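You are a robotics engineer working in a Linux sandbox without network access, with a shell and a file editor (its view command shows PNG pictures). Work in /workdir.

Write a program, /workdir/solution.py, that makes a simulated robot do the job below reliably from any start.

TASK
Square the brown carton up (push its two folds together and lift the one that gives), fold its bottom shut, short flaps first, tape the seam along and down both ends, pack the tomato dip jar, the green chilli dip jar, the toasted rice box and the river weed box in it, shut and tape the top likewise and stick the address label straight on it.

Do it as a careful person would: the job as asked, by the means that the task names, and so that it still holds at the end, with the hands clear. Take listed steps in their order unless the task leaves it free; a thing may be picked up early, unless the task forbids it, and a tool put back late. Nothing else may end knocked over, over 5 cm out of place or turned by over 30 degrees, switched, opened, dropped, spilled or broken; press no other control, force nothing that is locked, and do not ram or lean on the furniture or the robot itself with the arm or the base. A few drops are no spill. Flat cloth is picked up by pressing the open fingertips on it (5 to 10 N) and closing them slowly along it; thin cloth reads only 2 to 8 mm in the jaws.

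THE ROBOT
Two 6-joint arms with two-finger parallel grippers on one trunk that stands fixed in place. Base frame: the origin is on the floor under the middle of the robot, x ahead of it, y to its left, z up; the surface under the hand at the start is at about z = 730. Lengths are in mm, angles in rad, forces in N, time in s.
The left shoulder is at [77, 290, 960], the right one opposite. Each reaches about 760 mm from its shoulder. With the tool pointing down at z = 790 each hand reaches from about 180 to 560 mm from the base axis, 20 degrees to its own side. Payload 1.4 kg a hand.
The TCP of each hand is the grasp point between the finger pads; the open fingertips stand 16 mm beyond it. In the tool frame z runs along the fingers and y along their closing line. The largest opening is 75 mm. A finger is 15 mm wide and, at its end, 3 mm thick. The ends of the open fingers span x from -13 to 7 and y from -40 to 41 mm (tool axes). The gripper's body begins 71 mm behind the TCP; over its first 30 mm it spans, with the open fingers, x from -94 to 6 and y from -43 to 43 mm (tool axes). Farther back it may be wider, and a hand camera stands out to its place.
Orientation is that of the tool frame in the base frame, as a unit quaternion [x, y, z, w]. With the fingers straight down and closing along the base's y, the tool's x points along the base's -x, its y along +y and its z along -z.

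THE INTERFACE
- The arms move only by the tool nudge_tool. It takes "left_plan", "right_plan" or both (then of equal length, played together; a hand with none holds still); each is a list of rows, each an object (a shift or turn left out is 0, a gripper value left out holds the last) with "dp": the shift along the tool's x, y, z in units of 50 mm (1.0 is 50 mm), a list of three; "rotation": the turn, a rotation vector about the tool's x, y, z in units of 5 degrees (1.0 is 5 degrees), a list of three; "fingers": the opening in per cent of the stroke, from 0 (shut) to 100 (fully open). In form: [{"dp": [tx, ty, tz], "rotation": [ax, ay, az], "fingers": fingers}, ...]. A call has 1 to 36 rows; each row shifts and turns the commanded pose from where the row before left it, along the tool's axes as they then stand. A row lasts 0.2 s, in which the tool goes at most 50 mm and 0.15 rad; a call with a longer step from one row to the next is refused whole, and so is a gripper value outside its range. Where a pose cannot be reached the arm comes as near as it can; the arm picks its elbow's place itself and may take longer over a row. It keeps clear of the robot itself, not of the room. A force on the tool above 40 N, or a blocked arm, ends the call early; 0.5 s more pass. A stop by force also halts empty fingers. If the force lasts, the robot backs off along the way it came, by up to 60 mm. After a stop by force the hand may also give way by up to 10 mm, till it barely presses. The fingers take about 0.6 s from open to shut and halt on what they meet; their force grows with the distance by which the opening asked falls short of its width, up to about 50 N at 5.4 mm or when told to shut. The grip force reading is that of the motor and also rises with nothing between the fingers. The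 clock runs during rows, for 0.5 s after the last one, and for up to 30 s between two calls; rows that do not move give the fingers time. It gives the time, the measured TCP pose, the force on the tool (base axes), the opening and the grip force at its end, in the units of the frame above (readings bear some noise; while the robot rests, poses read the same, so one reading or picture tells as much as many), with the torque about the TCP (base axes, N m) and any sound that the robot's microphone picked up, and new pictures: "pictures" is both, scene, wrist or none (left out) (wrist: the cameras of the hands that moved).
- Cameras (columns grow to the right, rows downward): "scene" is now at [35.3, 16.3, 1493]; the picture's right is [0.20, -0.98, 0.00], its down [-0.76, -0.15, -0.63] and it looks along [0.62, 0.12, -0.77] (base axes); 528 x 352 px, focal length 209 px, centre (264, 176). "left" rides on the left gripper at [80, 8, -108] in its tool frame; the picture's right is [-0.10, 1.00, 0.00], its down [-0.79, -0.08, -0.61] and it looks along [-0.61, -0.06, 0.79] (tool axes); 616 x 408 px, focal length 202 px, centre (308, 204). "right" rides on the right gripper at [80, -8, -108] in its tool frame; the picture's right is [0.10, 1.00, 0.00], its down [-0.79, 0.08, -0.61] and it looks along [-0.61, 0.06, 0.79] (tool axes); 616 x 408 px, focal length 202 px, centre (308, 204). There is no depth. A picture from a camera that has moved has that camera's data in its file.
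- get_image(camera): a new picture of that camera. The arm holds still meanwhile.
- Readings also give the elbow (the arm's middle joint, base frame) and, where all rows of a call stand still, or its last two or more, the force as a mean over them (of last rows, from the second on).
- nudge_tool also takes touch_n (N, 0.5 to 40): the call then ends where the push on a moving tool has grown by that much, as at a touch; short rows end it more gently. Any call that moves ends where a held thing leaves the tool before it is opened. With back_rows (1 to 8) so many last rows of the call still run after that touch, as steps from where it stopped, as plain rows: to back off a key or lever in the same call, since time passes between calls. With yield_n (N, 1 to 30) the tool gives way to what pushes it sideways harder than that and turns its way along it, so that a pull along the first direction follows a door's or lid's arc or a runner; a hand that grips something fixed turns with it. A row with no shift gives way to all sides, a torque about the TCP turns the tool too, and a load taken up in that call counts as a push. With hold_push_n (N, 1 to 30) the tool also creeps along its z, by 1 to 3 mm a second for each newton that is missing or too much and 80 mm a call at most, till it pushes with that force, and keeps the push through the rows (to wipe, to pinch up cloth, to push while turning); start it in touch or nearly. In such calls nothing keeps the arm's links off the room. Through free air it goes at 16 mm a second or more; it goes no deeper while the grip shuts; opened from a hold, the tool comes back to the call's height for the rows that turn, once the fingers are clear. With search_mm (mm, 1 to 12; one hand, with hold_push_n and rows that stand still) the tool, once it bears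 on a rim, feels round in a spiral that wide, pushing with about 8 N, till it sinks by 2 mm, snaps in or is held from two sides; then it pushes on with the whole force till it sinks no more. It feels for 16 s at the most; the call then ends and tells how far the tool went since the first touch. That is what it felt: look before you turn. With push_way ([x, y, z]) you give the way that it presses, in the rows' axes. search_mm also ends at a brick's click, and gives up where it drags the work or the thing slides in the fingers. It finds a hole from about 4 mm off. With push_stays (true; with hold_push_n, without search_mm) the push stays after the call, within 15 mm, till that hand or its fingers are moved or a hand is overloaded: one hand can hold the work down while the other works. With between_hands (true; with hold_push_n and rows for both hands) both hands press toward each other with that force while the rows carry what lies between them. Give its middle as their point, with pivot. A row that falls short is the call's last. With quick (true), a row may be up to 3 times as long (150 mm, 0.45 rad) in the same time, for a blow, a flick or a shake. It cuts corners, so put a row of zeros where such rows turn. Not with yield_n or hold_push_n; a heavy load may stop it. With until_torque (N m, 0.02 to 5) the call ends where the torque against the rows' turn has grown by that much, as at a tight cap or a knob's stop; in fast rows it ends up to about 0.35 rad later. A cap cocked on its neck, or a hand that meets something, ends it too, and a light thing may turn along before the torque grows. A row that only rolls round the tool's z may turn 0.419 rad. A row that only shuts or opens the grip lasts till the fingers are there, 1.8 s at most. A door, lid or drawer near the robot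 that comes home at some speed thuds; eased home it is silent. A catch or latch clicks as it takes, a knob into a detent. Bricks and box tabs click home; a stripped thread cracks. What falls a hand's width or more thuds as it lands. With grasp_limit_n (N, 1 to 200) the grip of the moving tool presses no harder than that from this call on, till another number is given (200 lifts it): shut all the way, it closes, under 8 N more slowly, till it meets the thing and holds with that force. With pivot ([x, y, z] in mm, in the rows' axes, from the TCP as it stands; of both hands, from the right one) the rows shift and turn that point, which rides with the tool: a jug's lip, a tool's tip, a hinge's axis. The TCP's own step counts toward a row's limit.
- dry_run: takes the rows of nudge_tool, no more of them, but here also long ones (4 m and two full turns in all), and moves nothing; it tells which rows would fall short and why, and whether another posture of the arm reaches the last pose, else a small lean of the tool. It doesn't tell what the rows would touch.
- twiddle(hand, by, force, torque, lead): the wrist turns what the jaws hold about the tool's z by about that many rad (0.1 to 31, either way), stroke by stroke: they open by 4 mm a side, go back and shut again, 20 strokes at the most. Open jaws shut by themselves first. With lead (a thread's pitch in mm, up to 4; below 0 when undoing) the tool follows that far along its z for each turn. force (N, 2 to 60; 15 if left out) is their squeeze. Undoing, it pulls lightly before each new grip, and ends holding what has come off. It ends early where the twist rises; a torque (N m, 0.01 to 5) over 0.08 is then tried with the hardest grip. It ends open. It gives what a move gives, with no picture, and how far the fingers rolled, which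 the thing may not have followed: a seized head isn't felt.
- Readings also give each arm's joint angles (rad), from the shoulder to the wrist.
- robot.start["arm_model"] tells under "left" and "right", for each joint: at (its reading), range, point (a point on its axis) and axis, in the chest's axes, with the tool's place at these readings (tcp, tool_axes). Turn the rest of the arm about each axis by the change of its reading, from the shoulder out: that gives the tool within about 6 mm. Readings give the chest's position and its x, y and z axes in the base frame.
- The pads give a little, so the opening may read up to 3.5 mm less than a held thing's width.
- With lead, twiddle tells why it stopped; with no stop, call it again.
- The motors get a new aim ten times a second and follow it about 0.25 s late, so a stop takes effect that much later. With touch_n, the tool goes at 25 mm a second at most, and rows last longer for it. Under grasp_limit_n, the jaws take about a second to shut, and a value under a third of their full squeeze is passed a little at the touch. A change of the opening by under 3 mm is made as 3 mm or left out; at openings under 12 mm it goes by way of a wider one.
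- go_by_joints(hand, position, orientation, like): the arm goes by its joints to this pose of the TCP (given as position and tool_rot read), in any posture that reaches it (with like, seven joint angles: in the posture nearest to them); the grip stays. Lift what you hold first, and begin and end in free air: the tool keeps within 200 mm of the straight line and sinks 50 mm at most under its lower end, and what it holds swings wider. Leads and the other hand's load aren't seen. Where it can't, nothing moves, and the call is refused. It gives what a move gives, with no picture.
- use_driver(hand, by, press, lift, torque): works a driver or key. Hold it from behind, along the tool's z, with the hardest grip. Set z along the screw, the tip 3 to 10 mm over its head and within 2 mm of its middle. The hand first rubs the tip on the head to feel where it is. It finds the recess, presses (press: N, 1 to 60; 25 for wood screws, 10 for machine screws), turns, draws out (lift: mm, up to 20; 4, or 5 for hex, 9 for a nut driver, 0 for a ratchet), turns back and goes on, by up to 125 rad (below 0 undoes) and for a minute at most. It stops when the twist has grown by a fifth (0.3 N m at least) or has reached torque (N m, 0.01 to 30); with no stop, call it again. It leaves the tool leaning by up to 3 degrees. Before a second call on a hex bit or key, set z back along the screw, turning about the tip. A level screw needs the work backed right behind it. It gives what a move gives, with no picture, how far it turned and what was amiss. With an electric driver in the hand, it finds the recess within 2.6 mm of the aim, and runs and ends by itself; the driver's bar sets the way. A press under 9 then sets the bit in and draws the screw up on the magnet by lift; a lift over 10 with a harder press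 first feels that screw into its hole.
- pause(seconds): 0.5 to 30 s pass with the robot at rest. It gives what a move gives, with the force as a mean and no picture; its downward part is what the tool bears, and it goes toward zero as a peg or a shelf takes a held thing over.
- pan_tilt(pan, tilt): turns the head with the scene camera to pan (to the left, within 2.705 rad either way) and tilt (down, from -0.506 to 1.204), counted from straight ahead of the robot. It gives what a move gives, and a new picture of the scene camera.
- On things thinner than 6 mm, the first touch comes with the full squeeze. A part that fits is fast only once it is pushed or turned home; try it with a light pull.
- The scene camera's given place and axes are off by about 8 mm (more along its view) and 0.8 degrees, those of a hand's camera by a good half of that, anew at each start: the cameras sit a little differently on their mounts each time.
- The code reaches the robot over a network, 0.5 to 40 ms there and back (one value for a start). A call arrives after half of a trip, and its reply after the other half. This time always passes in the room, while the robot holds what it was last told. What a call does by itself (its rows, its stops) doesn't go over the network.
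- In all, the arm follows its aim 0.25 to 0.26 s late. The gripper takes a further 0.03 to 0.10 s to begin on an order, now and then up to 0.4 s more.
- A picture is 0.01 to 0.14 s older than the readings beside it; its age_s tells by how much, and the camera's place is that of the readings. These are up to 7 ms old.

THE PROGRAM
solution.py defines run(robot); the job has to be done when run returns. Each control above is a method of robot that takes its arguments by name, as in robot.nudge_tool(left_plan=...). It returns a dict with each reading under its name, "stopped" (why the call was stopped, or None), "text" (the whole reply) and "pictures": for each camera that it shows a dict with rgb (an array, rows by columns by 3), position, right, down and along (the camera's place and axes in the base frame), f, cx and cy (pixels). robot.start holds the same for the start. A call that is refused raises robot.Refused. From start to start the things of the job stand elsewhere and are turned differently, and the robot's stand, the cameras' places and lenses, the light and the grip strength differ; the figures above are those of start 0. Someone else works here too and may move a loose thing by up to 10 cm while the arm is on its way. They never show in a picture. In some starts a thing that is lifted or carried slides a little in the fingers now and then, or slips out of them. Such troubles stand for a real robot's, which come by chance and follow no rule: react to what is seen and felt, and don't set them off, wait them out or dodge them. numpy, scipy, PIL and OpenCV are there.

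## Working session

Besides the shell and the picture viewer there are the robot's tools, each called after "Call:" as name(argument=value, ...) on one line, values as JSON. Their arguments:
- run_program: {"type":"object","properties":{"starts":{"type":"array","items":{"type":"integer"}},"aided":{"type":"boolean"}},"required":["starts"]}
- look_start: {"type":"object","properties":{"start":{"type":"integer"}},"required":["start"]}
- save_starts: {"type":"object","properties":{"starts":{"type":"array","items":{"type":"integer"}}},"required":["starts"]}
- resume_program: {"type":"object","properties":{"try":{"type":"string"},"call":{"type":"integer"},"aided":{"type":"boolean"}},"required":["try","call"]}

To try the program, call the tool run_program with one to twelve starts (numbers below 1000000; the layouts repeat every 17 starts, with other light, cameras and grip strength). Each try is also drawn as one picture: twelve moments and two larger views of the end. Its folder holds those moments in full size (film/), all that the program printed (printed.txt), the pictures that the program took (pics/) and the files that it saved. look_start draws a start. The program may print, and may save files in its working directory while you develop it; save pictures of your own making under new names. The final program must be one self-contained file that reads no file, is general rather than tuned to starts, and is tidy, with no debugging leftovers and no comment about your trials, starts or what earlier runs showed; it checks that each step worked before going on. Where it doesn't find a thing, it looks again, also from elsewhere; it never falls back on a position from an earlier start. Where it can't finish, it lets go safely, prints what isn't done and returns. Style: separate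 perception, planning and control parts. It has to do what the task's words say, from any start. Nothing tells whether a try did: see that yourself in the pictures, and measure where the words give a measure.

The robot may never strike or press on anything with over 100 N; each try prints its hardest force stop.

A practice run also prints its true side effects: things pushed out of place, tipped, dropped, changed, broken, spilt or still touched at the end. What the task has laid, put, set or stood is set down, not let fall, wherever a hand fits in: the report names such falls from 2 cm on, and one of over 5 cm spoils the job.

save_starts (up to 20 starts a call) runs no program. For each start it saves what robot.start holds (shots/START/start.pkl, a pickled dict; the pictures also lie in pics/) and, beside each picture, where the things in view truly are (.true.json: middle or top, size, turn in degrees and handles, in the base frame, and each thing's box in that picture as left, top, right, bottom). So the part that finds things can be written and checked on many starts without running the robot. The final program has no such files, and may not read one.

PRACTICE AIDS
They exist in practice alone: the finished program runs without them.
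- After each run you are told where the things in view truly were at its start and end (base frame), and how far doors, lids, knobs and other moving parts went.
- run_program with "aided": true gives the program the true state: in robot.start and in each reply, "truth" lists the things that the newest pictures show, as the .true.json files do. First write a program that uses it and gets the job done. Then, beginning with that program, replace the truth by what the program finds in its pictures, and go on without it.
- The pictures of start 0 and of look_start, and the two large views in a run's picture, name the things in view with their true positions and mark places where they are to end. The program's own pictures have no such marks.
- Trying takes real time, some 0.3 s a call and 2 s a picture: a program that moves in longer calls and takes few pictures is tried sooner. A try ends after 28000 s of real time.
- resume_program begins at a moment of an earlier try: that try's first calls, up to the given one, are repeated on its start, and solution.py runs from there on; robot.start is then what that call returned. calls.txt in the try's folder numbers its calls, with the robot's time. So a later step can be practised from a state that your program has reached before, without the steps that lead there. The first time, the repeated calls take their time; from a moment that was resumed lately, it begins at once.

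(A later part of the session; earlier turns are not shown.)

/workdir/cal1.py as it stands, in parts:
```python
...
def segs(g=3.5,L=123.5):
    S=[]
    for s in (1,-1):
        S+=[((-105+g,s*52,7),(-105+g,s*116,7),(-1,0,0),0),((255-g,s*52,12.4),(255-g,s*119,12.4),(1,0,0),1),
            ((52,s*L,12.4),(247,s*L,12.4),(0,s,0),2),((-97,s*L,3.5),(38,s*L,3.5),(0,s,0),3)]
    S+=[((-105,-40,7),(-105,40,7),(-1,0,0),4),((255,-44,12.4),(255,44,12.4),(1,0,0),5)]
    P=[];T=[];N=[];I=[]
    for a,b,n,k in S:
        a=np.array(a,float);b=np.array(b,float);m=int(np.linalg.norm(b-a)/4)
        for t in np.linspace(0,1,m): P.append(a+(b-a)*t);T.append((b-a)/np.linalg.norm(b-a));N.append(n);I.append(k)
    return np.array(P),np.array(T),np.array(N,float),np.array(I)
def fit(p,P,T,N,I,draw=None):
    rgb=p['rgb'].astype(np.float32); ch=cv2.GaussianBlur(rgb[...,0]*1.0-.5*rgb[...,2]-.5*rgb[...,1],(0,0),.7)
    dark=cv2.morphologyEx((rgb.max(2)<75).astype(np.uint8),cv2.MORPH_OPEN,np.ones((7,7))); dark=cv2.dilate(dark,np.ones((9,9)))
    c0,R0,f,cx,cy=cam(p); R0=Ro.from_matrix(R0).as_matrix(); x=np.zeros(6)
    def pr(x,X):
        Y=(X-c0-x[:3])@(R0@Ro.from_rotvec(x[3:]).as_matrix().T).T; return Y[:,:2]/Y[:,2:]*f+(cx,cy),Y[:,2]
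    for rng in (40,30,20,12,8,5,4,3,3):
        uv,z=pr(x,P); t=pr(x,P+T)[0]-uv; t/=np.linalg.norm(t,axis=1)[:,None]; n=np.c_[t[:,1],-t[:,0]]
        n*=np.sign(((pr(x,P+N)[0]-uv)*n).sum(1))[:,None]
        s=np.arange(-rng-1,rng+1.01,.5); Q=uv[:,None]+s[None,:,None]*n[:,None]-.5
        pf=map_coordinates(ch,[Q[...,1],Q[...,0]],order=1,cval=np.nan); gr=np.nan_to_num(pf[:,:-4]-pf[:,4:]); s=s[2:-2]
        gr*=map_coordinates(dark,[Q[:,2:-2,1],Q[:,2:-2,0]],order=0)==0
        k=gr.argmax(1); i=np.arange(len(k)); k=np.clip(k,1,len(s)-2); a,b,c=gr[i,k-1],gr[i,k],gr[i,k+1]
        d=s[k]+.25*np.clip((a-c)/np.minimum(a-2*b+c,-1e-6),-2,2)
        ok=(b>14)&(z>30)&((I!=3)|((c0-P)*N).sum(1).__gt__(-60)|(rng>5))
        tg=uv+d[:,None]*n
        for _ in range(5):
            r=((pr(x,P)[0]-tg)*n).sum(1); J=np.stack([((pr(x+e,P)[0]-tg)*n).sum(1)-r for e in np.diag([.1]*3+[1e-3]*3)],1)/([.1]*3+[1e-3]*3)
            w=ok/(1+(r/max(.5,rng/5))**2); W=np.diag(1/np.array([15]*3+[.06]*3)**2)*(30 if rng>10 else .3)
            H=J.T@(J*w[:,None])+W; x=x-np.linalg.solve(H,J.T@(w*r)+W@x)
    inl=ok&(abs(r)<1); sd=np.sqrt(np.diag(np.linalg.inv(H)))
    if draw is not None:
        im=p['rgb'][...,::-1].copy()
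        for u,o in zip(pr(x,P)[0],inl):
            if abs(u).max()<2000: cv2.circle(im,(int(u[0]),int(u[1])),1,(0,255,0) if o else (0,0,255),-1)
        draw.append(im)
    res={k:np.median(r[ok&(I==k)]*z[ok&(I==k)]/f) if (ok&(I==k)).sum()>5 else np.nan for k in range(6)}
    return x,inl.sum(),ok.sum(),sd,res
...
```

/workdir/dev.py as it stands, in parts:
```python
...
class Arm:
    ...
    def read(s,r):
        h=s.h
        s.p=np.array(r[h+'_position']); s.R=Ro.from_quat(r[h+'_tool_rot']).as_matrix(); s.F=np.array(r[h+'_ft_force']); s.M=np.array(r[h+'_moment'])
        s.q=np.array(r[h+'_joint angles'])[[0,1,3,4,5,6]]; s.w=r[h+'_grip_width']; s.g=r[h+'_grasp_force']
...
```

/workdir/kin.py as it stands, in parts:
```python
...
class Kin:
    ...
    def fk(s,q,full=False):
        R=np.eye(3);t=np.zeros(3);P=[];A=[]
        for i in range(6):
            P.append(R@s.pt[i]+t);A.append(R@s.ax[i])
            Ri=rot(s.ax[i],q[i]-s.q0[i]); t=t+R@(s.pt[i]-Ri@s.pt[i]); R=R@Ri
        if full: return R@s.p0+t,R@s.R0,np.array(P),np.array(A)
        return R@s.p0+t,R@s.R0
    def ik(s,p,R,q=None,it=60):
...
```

View /workdir/pics/a.png

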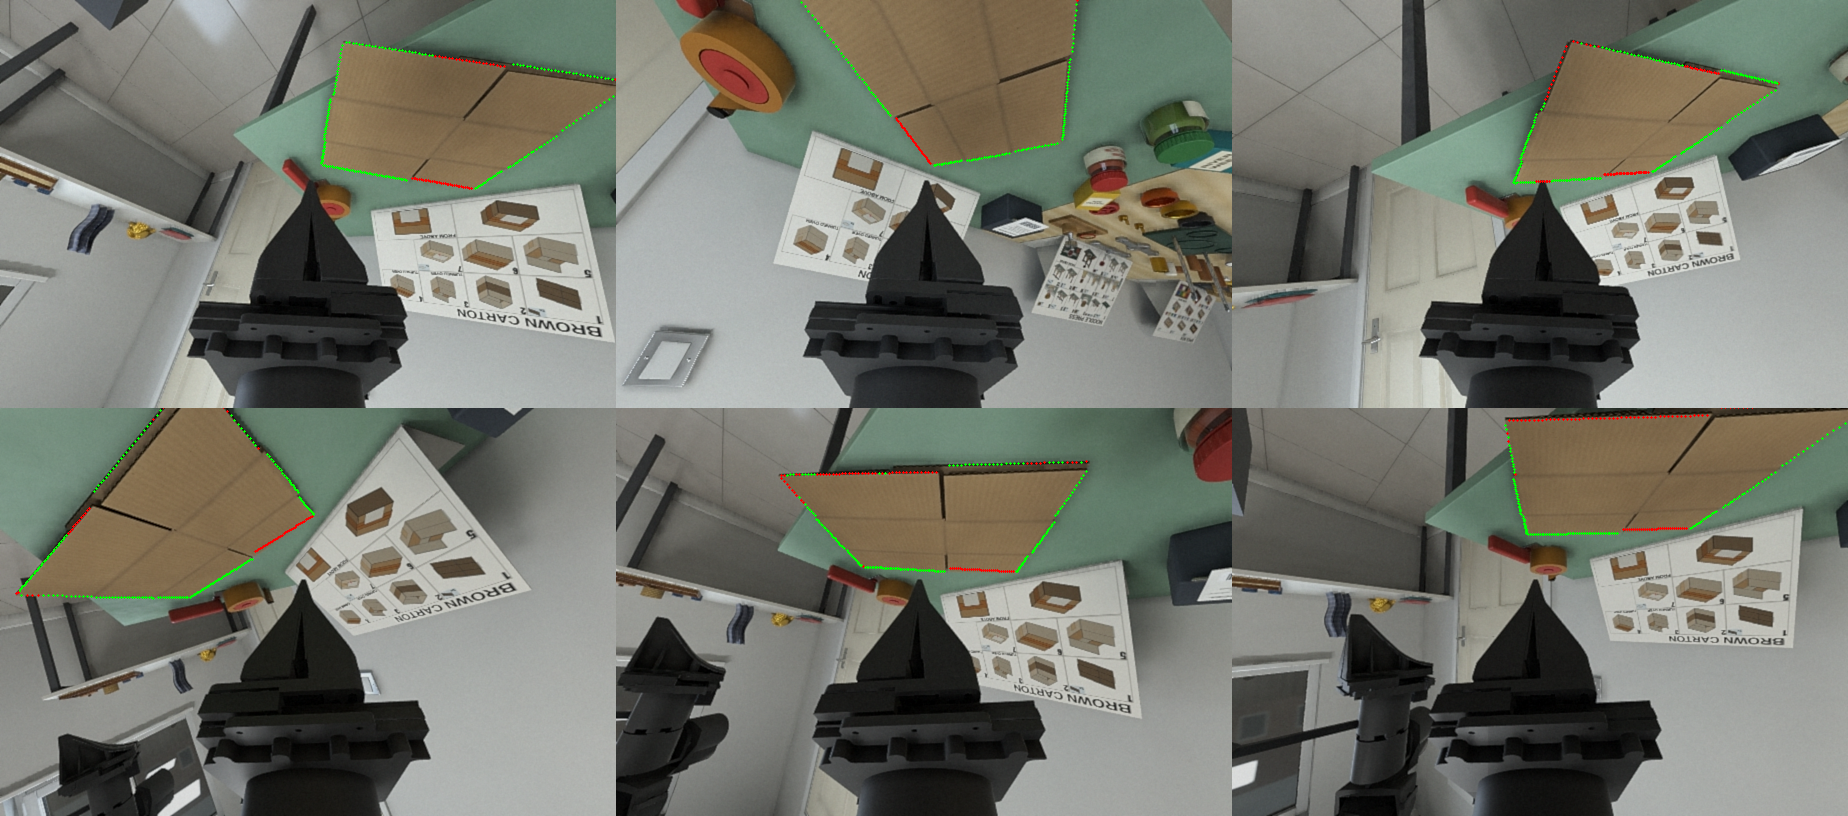

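```bash
cd /workdir; sed -i 's/((-97,s\*L,3.5),(38,s\*L,3.5),(0,s,0),3)/((-97,s*(L-3.5),7.3),(38,s*(L-3.5),12.2),(0,s,0),3)/; s/&((I!=3)|((c0-P)\*N).sum(1).__gt__(-60)|(rng>5))//' cal1.py; python3 cal1.py 012_start5 012_start11 012_start13 | grep '^\['; cat > cal2.py <<'E'
import pickle,numpy as np
from kin import *
from scipy.optimize import least_squares
np.set_printoptions(precision=2,suppress=True,linewidth=200)
out=pickle.load(open('cal1.pkl','rb'))
for run,rows in out.items():
  st=pickle.load(open(f'shots/{run.split("start")[1]}/start.pkl','rb'))
  for h in ('right','left'):
    K=Kin(st['arm_model'][h]); D=[]
    for r in rows:
        if r['h']!=h or r['ni']<.85*r['no'] or r['sd'][:3].max()>6: continue
        c0,R0=r['cam'][:2]; R0=Ro.from_matrix(R0).as_matrix(); c=c0+r['x'][:3]; Rc=Ro.from_rotvec(r['x'][3:]).as_matrix()@R0.T
        p,R=r['pose']; q,_=K.ik(p,R,r['q'])
        mt=R.T@(c0-p); mR=R.T@R0.T
        Rt=Rc@mR.T; pt=c-Rt@mt
        D.append((q,p,R,pt,Rt))
    if run=='012_start5' and h=='right':
        for q,p,R,pt,Rt in D[::2]: print(q,R.T@(pt-p),np.degrees(Ro.from_matrix(R.T@Rt).as_rotvec()),pt-p)
    def model(x,q,mode):
        dq=x[6:12].copy() if 'j' in mode else np.zeros(6)
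        if 'g' in mode:
            p,R,P,A=K.fk(q,True); g=np.array([0,0,-1.])
            hand=p+R@np.array([-40,0,-110.]); fore=(P[2]+P[3])/2
            tau=np.cross(A,hand-P)@g/300; tau[:3]+=(np.cross(A,fore-P)@g/300)[:3]
            dq=dq+tau*x[[12,12,13,14,14,14]]
        p,R=K.fk(q+dq)
        if 't' in mode: p=p+R@x[:3]*100; R=R@Ro.from_rotvec(x[3:6]).as_matrix()
        if 'b' in mode: p=p+x[15:18]*100
        return p,R
    for mode in ('t','j','tj','tg','tjg','tjgb'):
        def res(x):
            o=[]
            for q,p,R,pt,Rt in D:
                pm,Rm=model(x,q,mode); o+=[*(pm-pt),*np.degrees(Ro.from_matrix(Rm.T@Rt).as_rotvec())*3]
            return np.r_[o,x*10]
        s=least_squares(res,np.zeros(18),loss='soft_l1'); r=s.fun[:-18].reshape(-1,6)
        print(run[4:],h,len(D),mode,'mm',np.sqrt((r[:,:3]**2).sum(1).mean()).round(2),'deg',(np.sqrt((r[:,3:]**2).sum(1).mean())/3).round(2),*([s.x[:3]*100,np.degrees(s.x[3:6]),np.degrees(s.x[6:12]),np.degrees(s.x[12:15])] if mode=='tjg' else []))
E
python3 cal2.py
```

```text
[ 0.01 -0.12 -0.05  0.04  0.02  0.18]
[-0.08 -0.1  -0.02  0.02  0.11  0.23]
[-0.07  0.08 -0.   -0.05  0.31 -0.05]
[0.49 0.2  1.44 1.49 1.56 0.49] [ -1.72 -10.08   3.38] [ 1.51  4.46 -1.52] [  1.77 -10.04  -3.49]
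[0.5  0.76 1.19 1.33 1.98 0.55] [ -2.7  -11.52   6.  ] [ 1.31  4.34 -3.22] [  2.71 -12.97  -0.53]
[-0.13  0.04  1.93  1.04  1.36  1.27] [9.83 4.89 5.08] [5.34 1.23 0.31] [ 3.51 11.32 -2.45]
[ 0.6  -0.26  2.26  0.84  1.92  1.08] [ -3.64 -13.09  12.48] [ 3.57  3.21 -3.29] [  1.7  -14.67 -11.06]
[0.71 0.01 1.88 0.88 1.86 0.89] [ -0.97 -16.43  11.89] [ 3.21  3.84 -3.17] [  2.93 -15.99 -12.16]
[ 0.26 -0.11  1.92  1.22  2.01  0.84] [ 0.39 -0.46  3.96] [ 3.07  4.01 -3.49] [ 0.28 -1.7  -3.62]
[-0.3   0.29  1.84  0.96  1.19  0.48] [2.37 5.17 3.97] [1.29 4.44 0.4 ] [ 2.38  6.33 -1.55]
[-0.28 -0.27  2.61  0.28  1.42  0.22] [ 6.61  3.39 11.96] [-0.2   5.06 -1.19] [  2.37   6.16 -12.44]
[ 0.38 -0.01  2.81 -0.72  1.83  1.05] [  3.82 -19.46  16.08] [ 3.57  3.37 -3.11] [  6.55  -8.35 -23.21]
[ 0.21  0.48  1.6   0.87  1.4  -0.55] [ 4.81 -2.95  5.19] [-3.45  3.69 -0.56] [-0.49 -4.26 -6.36]
[-0.34  0.9   1.    1.24  1.03 -1.03] [-4.24  6.05  6.62] [-3.57  1.03  1.01] [ 0.18  9.67 -2.19]
[-0.82  0.13  1.93  1.34  0.78 -1.27] [-12.23   5.4   14.49] [-3.61 -0.18  1.29] [13.18 14.66 -0.24]
[0.59 0.74 0.95 1.32 1.82 1.22] [ -6.63 -12.12   9.79] [ 4.27  2.63 -2.87] [  0.25 -14.92  -8.  ]
[0.96 0.91 1.04 1.18 2.42 1.67] [ -6.95 -12.04  19.7 ] [ 3.46  0.6  -5.58] [  7.95 -20.95  -8.91]
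start5 right 27 t mm 21.61 deg 4.4
start5 right 27 j mm 23.38 deg 2.12
start5 right 27 tj mm 21.43 deg 2.13
start5 right 27 tg mm 21.94 deg 3.02
start5 right 27 tjg mm 20.44 deg 2.27 [-4.47 -0.56 12.91] [-0.21  0.01 -1.04] [-0.71  4.33 -6.28  6.39 -0.8  -1.18] [-0.95  1.58  0.72]
start5 right 27 tjgb mm 18.88 deg 2.11
start5 left 18 t mm 3.63 deg 0.61
start5 left 18 j mm 5.74 deg 0.62
start5 left 18 tj mm 2.69 deg 0.46
start5 left 18 tg mm 2.8 deg 0.46
start5 left 18 tjg mm 2.63 deg 0.45 [ 5.7  -2.1  -1.86] [-0.33 -0.07  2.01] [-0.21  0.29 -0.67 -0.34 -0.37 -1.41] [-0.02  0.77  0.94]
start5 left 18 tjgb mm 2.54 deg 0.43
start11 right 25 t mm 4.92 deg 1.72
start11 right 25 j mm 8.59 deg 0.79
start11 right 25 tj mm 4.36 deg 0.73
start11 right 25 tg mm 5.39 deg 1.39
start11 right 25 tjg mm 3.61 deg 0.75 [ 7.33 -0.43 -6.3 ] [-0.14  0.1   0.72] [ 0.03 -1.93  3.31 -2.43 -0.89  0.6 ] [ 0.5  -1.09  0.83]
start11 right 25 tjgb mm 2.83 deg 0.53
start11 left 23 t mm 6.62 deg 2.11
start11 left 23 j mm 5.91 deg 0.67
start11 left 23 tj mm 5.21 deg 0.52
start11 left 23 tg mm 6.38 deg 2.06
start11 left 23 tjg mm 4.59 deg 0.66 [4.01 2.01 3.04] [-0.12 -0.65  0.89] [ 0.04  2.46 -3.33  2.82  2.87 -1.42] [-0.52  0.95  0.51]
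start11 left 23 tjgb mm 2.96 deg 0.46
start13 right 21 t mm 7.56 deg 2.55
start13 right 21 j mm 7.87 deg 1.1
start13 right 21 tj mm 7.68 deg 1.13
start13 right 21 tg mm 7.85 deg 1.94
start13 right 21 tjg mm 7.11 deg 1.07 [-1.84 -1.21 -1.89] [ 0.49 -0.15  0.92] [-0.16 -3.47  2.31 -3.27 -0.94  0.61] [0.84 0.17 1.57]
start13 right 21 tjgb mm 6.81 deg 1.03
start13 left 19 t mm 12.75 deg 1.6
start13 left 19 j mm 12.21 deg 1.62
start13 left 19 tj mm 10.7 deg 1.48
start13 left 19 tg mm 11.15 deg 1.56
start13 left 19 tjg mm 10.36 deg 1.39 [-5.7  -5.18 -1.72] [-0.65 -0.41  0.96] [-0.26  3.9  -5.41  2.83  0.65  0.21] [-0.6   0.42  2.13]
start13 left 19 tjgb mm 8.8 deg 1.18
```

```bash
cd /workdir; python3 - <<'E'
s=open('cal2.py').read()
s=s.replace("if run=='012_start5' and h=='right':\n        for","if 0:\n        for")
s=s.replace("('t','j','tj','tg','tjg','tjgb')","('j','tj','tjg')")
s=s.replace("loss='soft_l1'","loss='cauchy',f_scale=2").replace("np.sqrt((r[:,:3]**2).sum(1).mean()).round(2)","np.percentile(np.linalg.norm(r[:,:3],axis=1),[50,80])").replace("(np.sqrt((r[:,3:]**2).sum(1).mean())/3).round(2)","np.percentile(np.linalg.norm(r[:,3:],axis=1)/3,[50,80])").replace("if mode=='tjg' else","if mode!='x' else")
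s+="""        if run=='012_start5' and h=='right' and mode=='tjg': print((r/[1,1,1,3,3,3])[::2].round(1))
"""
open('cal2.py','w').write(s)
E
python3 cal2.py
```

```text
start5 right 27 j mm [12.56 17.52] deg [0.36 0.64] [0. 0. 0.] [0. 0. 0.] [-0.64  4.72 -4.84  4.93 -0.9  -2.17] [0. 0. 0.]
start5 right 27 tj mm [10.36 11.35] deg [0.33 0.48] [-3.77 -3.82 12.86] [ 0.03  0.05 -0.47] [-0.32  2.04 -4.06  6.79 -0.95 -1.42] [0. 0. 0.]
start5 right 27 tjg mm [8.18 9.99] deg [0.59 0.89] [-3.46 -2.13 15.27] [-0.17  0.04 -0.77] [-0.54  3.7  -6.06  6.93 -0.83 -1.31] [-0.81  1.3   0.25]
[[ -9.1   1.4  -1.3   0.2  -0.3  -0. ]
 [ -7.1  -2.   -0.4   0.2   0.4  -0. ]
 [-11.7 -11.6  -5.9   1.1  -1.1   0.8]
 [ -3.2   2.6   2.8  -0.7  -0.1   0.2]
 [ -1.7   4.9   1.2  -0.2  -0.1  -0.1]
 [ -7.2 -10.8   0.2   0.   -0.1   0.4]
 [ -5.2  -4.3  -4.1   0.3   0.3   0.2]
 [  0.1  -8.1   1.4  -0.6  -0.5  -0.5]
 [ 12.7   6.1   1.2  -0.5   0.4  -0.1]
 [ -2.1   4.6  -2.2  -0.3   0.4   0.2]
 [ -4.6  -0.3  -0.4  -0.2   0.1   0.5]
 [ -5.1  -4.8   5.3  -0.3  -0.1  -0.5]
 [ -7.6  -1.5  -0.    0.8   0.3  -0.3]
 [ -3.5  -0.    6.7   0.5  -0.   -0.8]]
start5 left 18 j mm [4.18 7.96] deg [0.35 0.86] [0. 0. 0.] [0. 0. 0.] [ 0.45 -0.16  1.29 -0.28  0.1  -2.8 ] [0. 0. 0.]
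start5 left 18 tj mm [1.91 3.45] deg [0.29 0.63] [ 5.67 -2.14 -2.92] [-0.27 -0.04  1.98] [-0.2   0.42  0.38 -0.27 -0.32 -1.41] [0. 0. 0.]
start5 left 18 tjg mm [1.8  3.49] deg [0.34 0.59] [ 5.71 -2.05 -2.23] [-0.32 -0.07  1.98] [-0.21  0.33 -0.68 -0.37 -0.36 -1.43] [-0.01  0.77  0.92]
start11 right 25 j mm [ 9.85 11.58] deg [0.43 0.97] [0. 0. 0.] [0. 0. 0.] [ 0.   -0.97  1.03 -1.54 -0.95  1.3 ] [0. 0. 0.]
start11 right 25 tj mm [2.76 5.33] deg [0.44 0.76] [ 8.6  -0.06 -7.24] [-0.31  0.14  0.63] [-0.05 -0.66  1.7  -2.49 -0.77  0.62] [0. 0. 0.]
start11 right 25 tjg mm [2.   4.39] deg [0.52 0.86] [ 8.05 -0.14 -6.3 ] [-0.19  0.12  0.64] [-0.05 -1.83  3.1  -2.41 -0.86  0.61] [ 0.48 -1.    0.95]
start11 left 23 j mm [4.88 7.47] deg [0.63 0.8 ] [0. 0. 0.] [0. 0. 0.] [ 0.13  0.78 -0.12  1.19  3.06 -2.26] [0. 0. 0.]
start11 left 23 tj mm [3.77 6.74] deg [0.38 0.65] [3.83 1.81 2.55] [-0.2  -0.62  0.92] [ 0.02  1.23 -1.8   2.78  2.82 -1.39] [0. 0. 0.]
start11 left 23 tjg mm [3.76 6.11] deg [0.44 0.81] [4.02 1.99 3.08] [-0.09 -0.65  0.89] [ 0.06  2.43 -3.3   2.88  2.91 -1.4 ] [-0.52  0.94  0.35]
start13 right 21 j mm [ 4.51 10.54] deg [0.67 0.96] [0. 0. 0.] [0. 0. 0.] [-0.32 -1.92  2.38 -2.89 -0.68  1.35] [0. 0. 0.]
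start13 right 21 tj mm [3.43 9.72] deg [0.66 1.  ] [-2.49 -1.03 -5.31] [ 0.21 -0.18  0.93] [-0.05 -1.52  2.87 -3.72 -0.74  0.67] [0. 0. 0.]
start13 right 21 tjg mm [3.13 8.2 ] deg [0.68 0.97] [-2.04 -1.22 -3.04] [ 0.47 -0.17  0.93] [-0.14 -3.27  1.92 -3.53 -0.94  0.62] [0.78 0.6  1.73]
start13 left 19 j mm [ 8.63 15.92] deg [0.66 2.16] [0. 0. 0.] [0. 0. 0.] [ 0.34  2.05 -4.73  3.36  1.42 -0.28] [0. 0. 0.]
start13 left 19 tj mm [ 9.01 17.86] deg [0.79 1.91] [-8.39 -1.3  -1.  ] [-0.26 -0.19  0.41] [ 0.02  1.25 -2.02  1.66  1.05 -0.09] [0. 0. 0.]
start13 left 19 tjg mm [ 7.55 14.25] deg [0.89 1.77] [-6.05 -4.5  -0.65] [-0.43 -0.42  0.89] [-0.21  2.81 -4.7   2.53  0.81  0.19] [-0.4   0.57  2.05]
```

```bash
cd /workdir; python3 - <<'E'
s=open('cal2.py').read()
s=s.replace("('j','tj','tjg')","('jb','tjb','tjgb')").replace("mode=='tjg':","mode=='xx':").replace("np.degrees(s.x[12:15])]","np.degrees(s.x[12:15]),s.x[15:]*100]")
s=s.replace("s=least_squares(res,np.zeros(18),","s=least_squares(res,least_squares(res,np.zeros(18),loss='soft_l1').x,").replace("x*10]","x*([10]*15+[3]*3)]")
open('cal2.py','w').write(s)
E
python3 cal2.py
```

```text
start5 right 27 jb mm [2.1  4.57] deg [0.33 0.5 ] [0. 0. 0.] [0. 0. 0.] [-0.12 -0.29  1.1   4.15 -0.99 -1.7 ] [-0.  0.  0.] [22.39 -1.61 -3.58]
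start5 right 27 tjb mm [1.43 3.56] deg [0.32 0.52] [-0.84 -0.01  1.61] [ 0.09 -0.13 -0.84] [-0.07 -0.27  0.98  4.3  -1.06 -0.84] [-0. -0.  0.] [21.46 -2.51 -2.91]
start5 right 27 tjgb mm [1.43 3.3 ] deg [0.26 0.56] [-0.88  0.23  2.5 ] [ 0.05 -0.2  -0.86] [-0.07 -0.86  0.74  4.39 -1.06 -0.8 ] [0.21 0.21 1.72] [21.95 -2.52 -2.77]
start5 left 18 jb mm [3.24 6.44] deg [0.24 0.62] [0. 0. 0.] [0. 0. 0.] [-0.75  0.24 -0.15  0.53 -0.38 -3.79] [-0.  0. -0.] [-9.65 -3.2  -3.81]
start5 left 18 tjb mm [1.47 3.07] deg [0.24 0.6 ] [ 5.36 -1.44 -4.48] [-0.15 -0.1   2.03] [-0.55  0.07  0.45  0.08 -0.42 -1.64] [-0.  0.  0.] [-1.1  -3.83 -3.29]
start5 left 18 tjgb mm [1.4  3.15] deg [0.22 0.55] [ 5.35 -1.49 -3.96] [-0.21 -0.1   2.04] [-0.55 -0.45 -0.23  0.06 -0.44 -1.63] [0.13 0.51 0.92] [-0.75 -3.95 -4.11]
start11 right 25 jb mm [4.33 8.16] deg [0.43 0.89] [0. 0. 0.] [0. 0. 0.] [-0.18 -0.35  0.67 -1.91 -1.01  1.12] [0. 0. 0.] [-11.44  -0.48   1.73]
start11 right 25 tjb mm [1.63 3.08] deg [0.35 0.67] [ 6.76 -1.6  -2.23] [-0.44  0.25  0.6 ] [-0.57  0.08  0.81 -2.49 -0.76  0.19] [-0.  0.  0.] [-7.99  2.55  4.66]
start11 right 25 tjgb mm [1.68 3.11] deg [0.31 0.64] [ 6.77 -1.46 -2.81] [-0.45  0.3   0.56] [-0.62 -0.43 -0.26 -2.48 -0.74  0.18] [ 0.17  0.96 -0.32] [-7.48  2.99  3.78]
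start11 left 23 jb mm [4.3  5.78] deg [0.61 0.81] [0. 0. 0.] [0. 0. 0.] [ 0.23 -0.51 -0.41  2.78  3.14 -2.18] [0. 0. 0.] [ 3.49 -2.59 -9.2 ]
start11 left 23 tjb mm [2.58 3.83] deg [0.35 0.61] [ 6.23  2.41 -2.98] [-0.42 -0.82  0.63] [ 0.53  0.01 -0.68  3.1   2.79 -1.25] [-0. -0.  0.] [10.68 -5.46 -6.13]
start11 left 23 tjgb mm [2.4  3.54] deg [0.36 0.54] [ 6.11  2.35 -4.35] [-0.46 -0.79  0.65] [ 0.51 -1.33  0.13  3.35  2.77 -1.25] [ 0.38 -0.49  0.9 ] [12.18 -7.05 -9.73]
start13 right 21 jb mm [2.93 6.9 ] deg [0.6  0.98] [0. 0. 0.] [0. 0. 0.] [-0.43 -0.14  0.91 -3.25 -0.73  1.26] [-0. -0.  0.] [-8.18  0.1   3.97]
start13 right 21 tjb mm [2.61 5.93] deg [0.66 1.09] [-1.69 -1.19  0.43] [ 0.22 -0.06  0.84] [-0.36 -0.16  0.88 -3.26 -0.8   0.53] [0. 0. 0.] [-8.74  1.17  3.74]
start13 right 21 tjgb mm [2.08 5.93] deg [0.65 0.96] [-2.11 -1.   -0.86] [ 0.37 -0.04  0.79] [-0.4  -1.96  1.65 -2.94 -0.91  0.54] [ 0.53 -0.33  0.83] [-5.84  1.55 -0.18]
start13 left 19 jb mm [ 6.2  12.23] deg [0.85 2.18] [0. 0. 0.] [0. 0. 0.] [ 1.16  1.57 -0.02 -0.72  1.84  0.33] [-0.  0. -0.] [10.14 -1.07 16.68]
start13 left 19 tjb mm [ 8.29 10.17] deg [0.9  1.78] [ 3.46 -8.02 -6.56] [-0.9  -0.15  0.81] [ 0.89  0.72 -0.29  0.47  0.97  0.93] [ 0. -0. -0.] [20.3  -5.78 10.19]
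start13 left 19 tjgb mm [ 7.44 10.22] deg [0.83 1.65] [ 4.34 -8.2  -3.88] [-1.09 -0.4   0.87] [ 0.79  2.01 -0.65 -0.03  0.81  0.89] [-0.27 -0.14  2.45] [18.3  -3.95 14.94]
```

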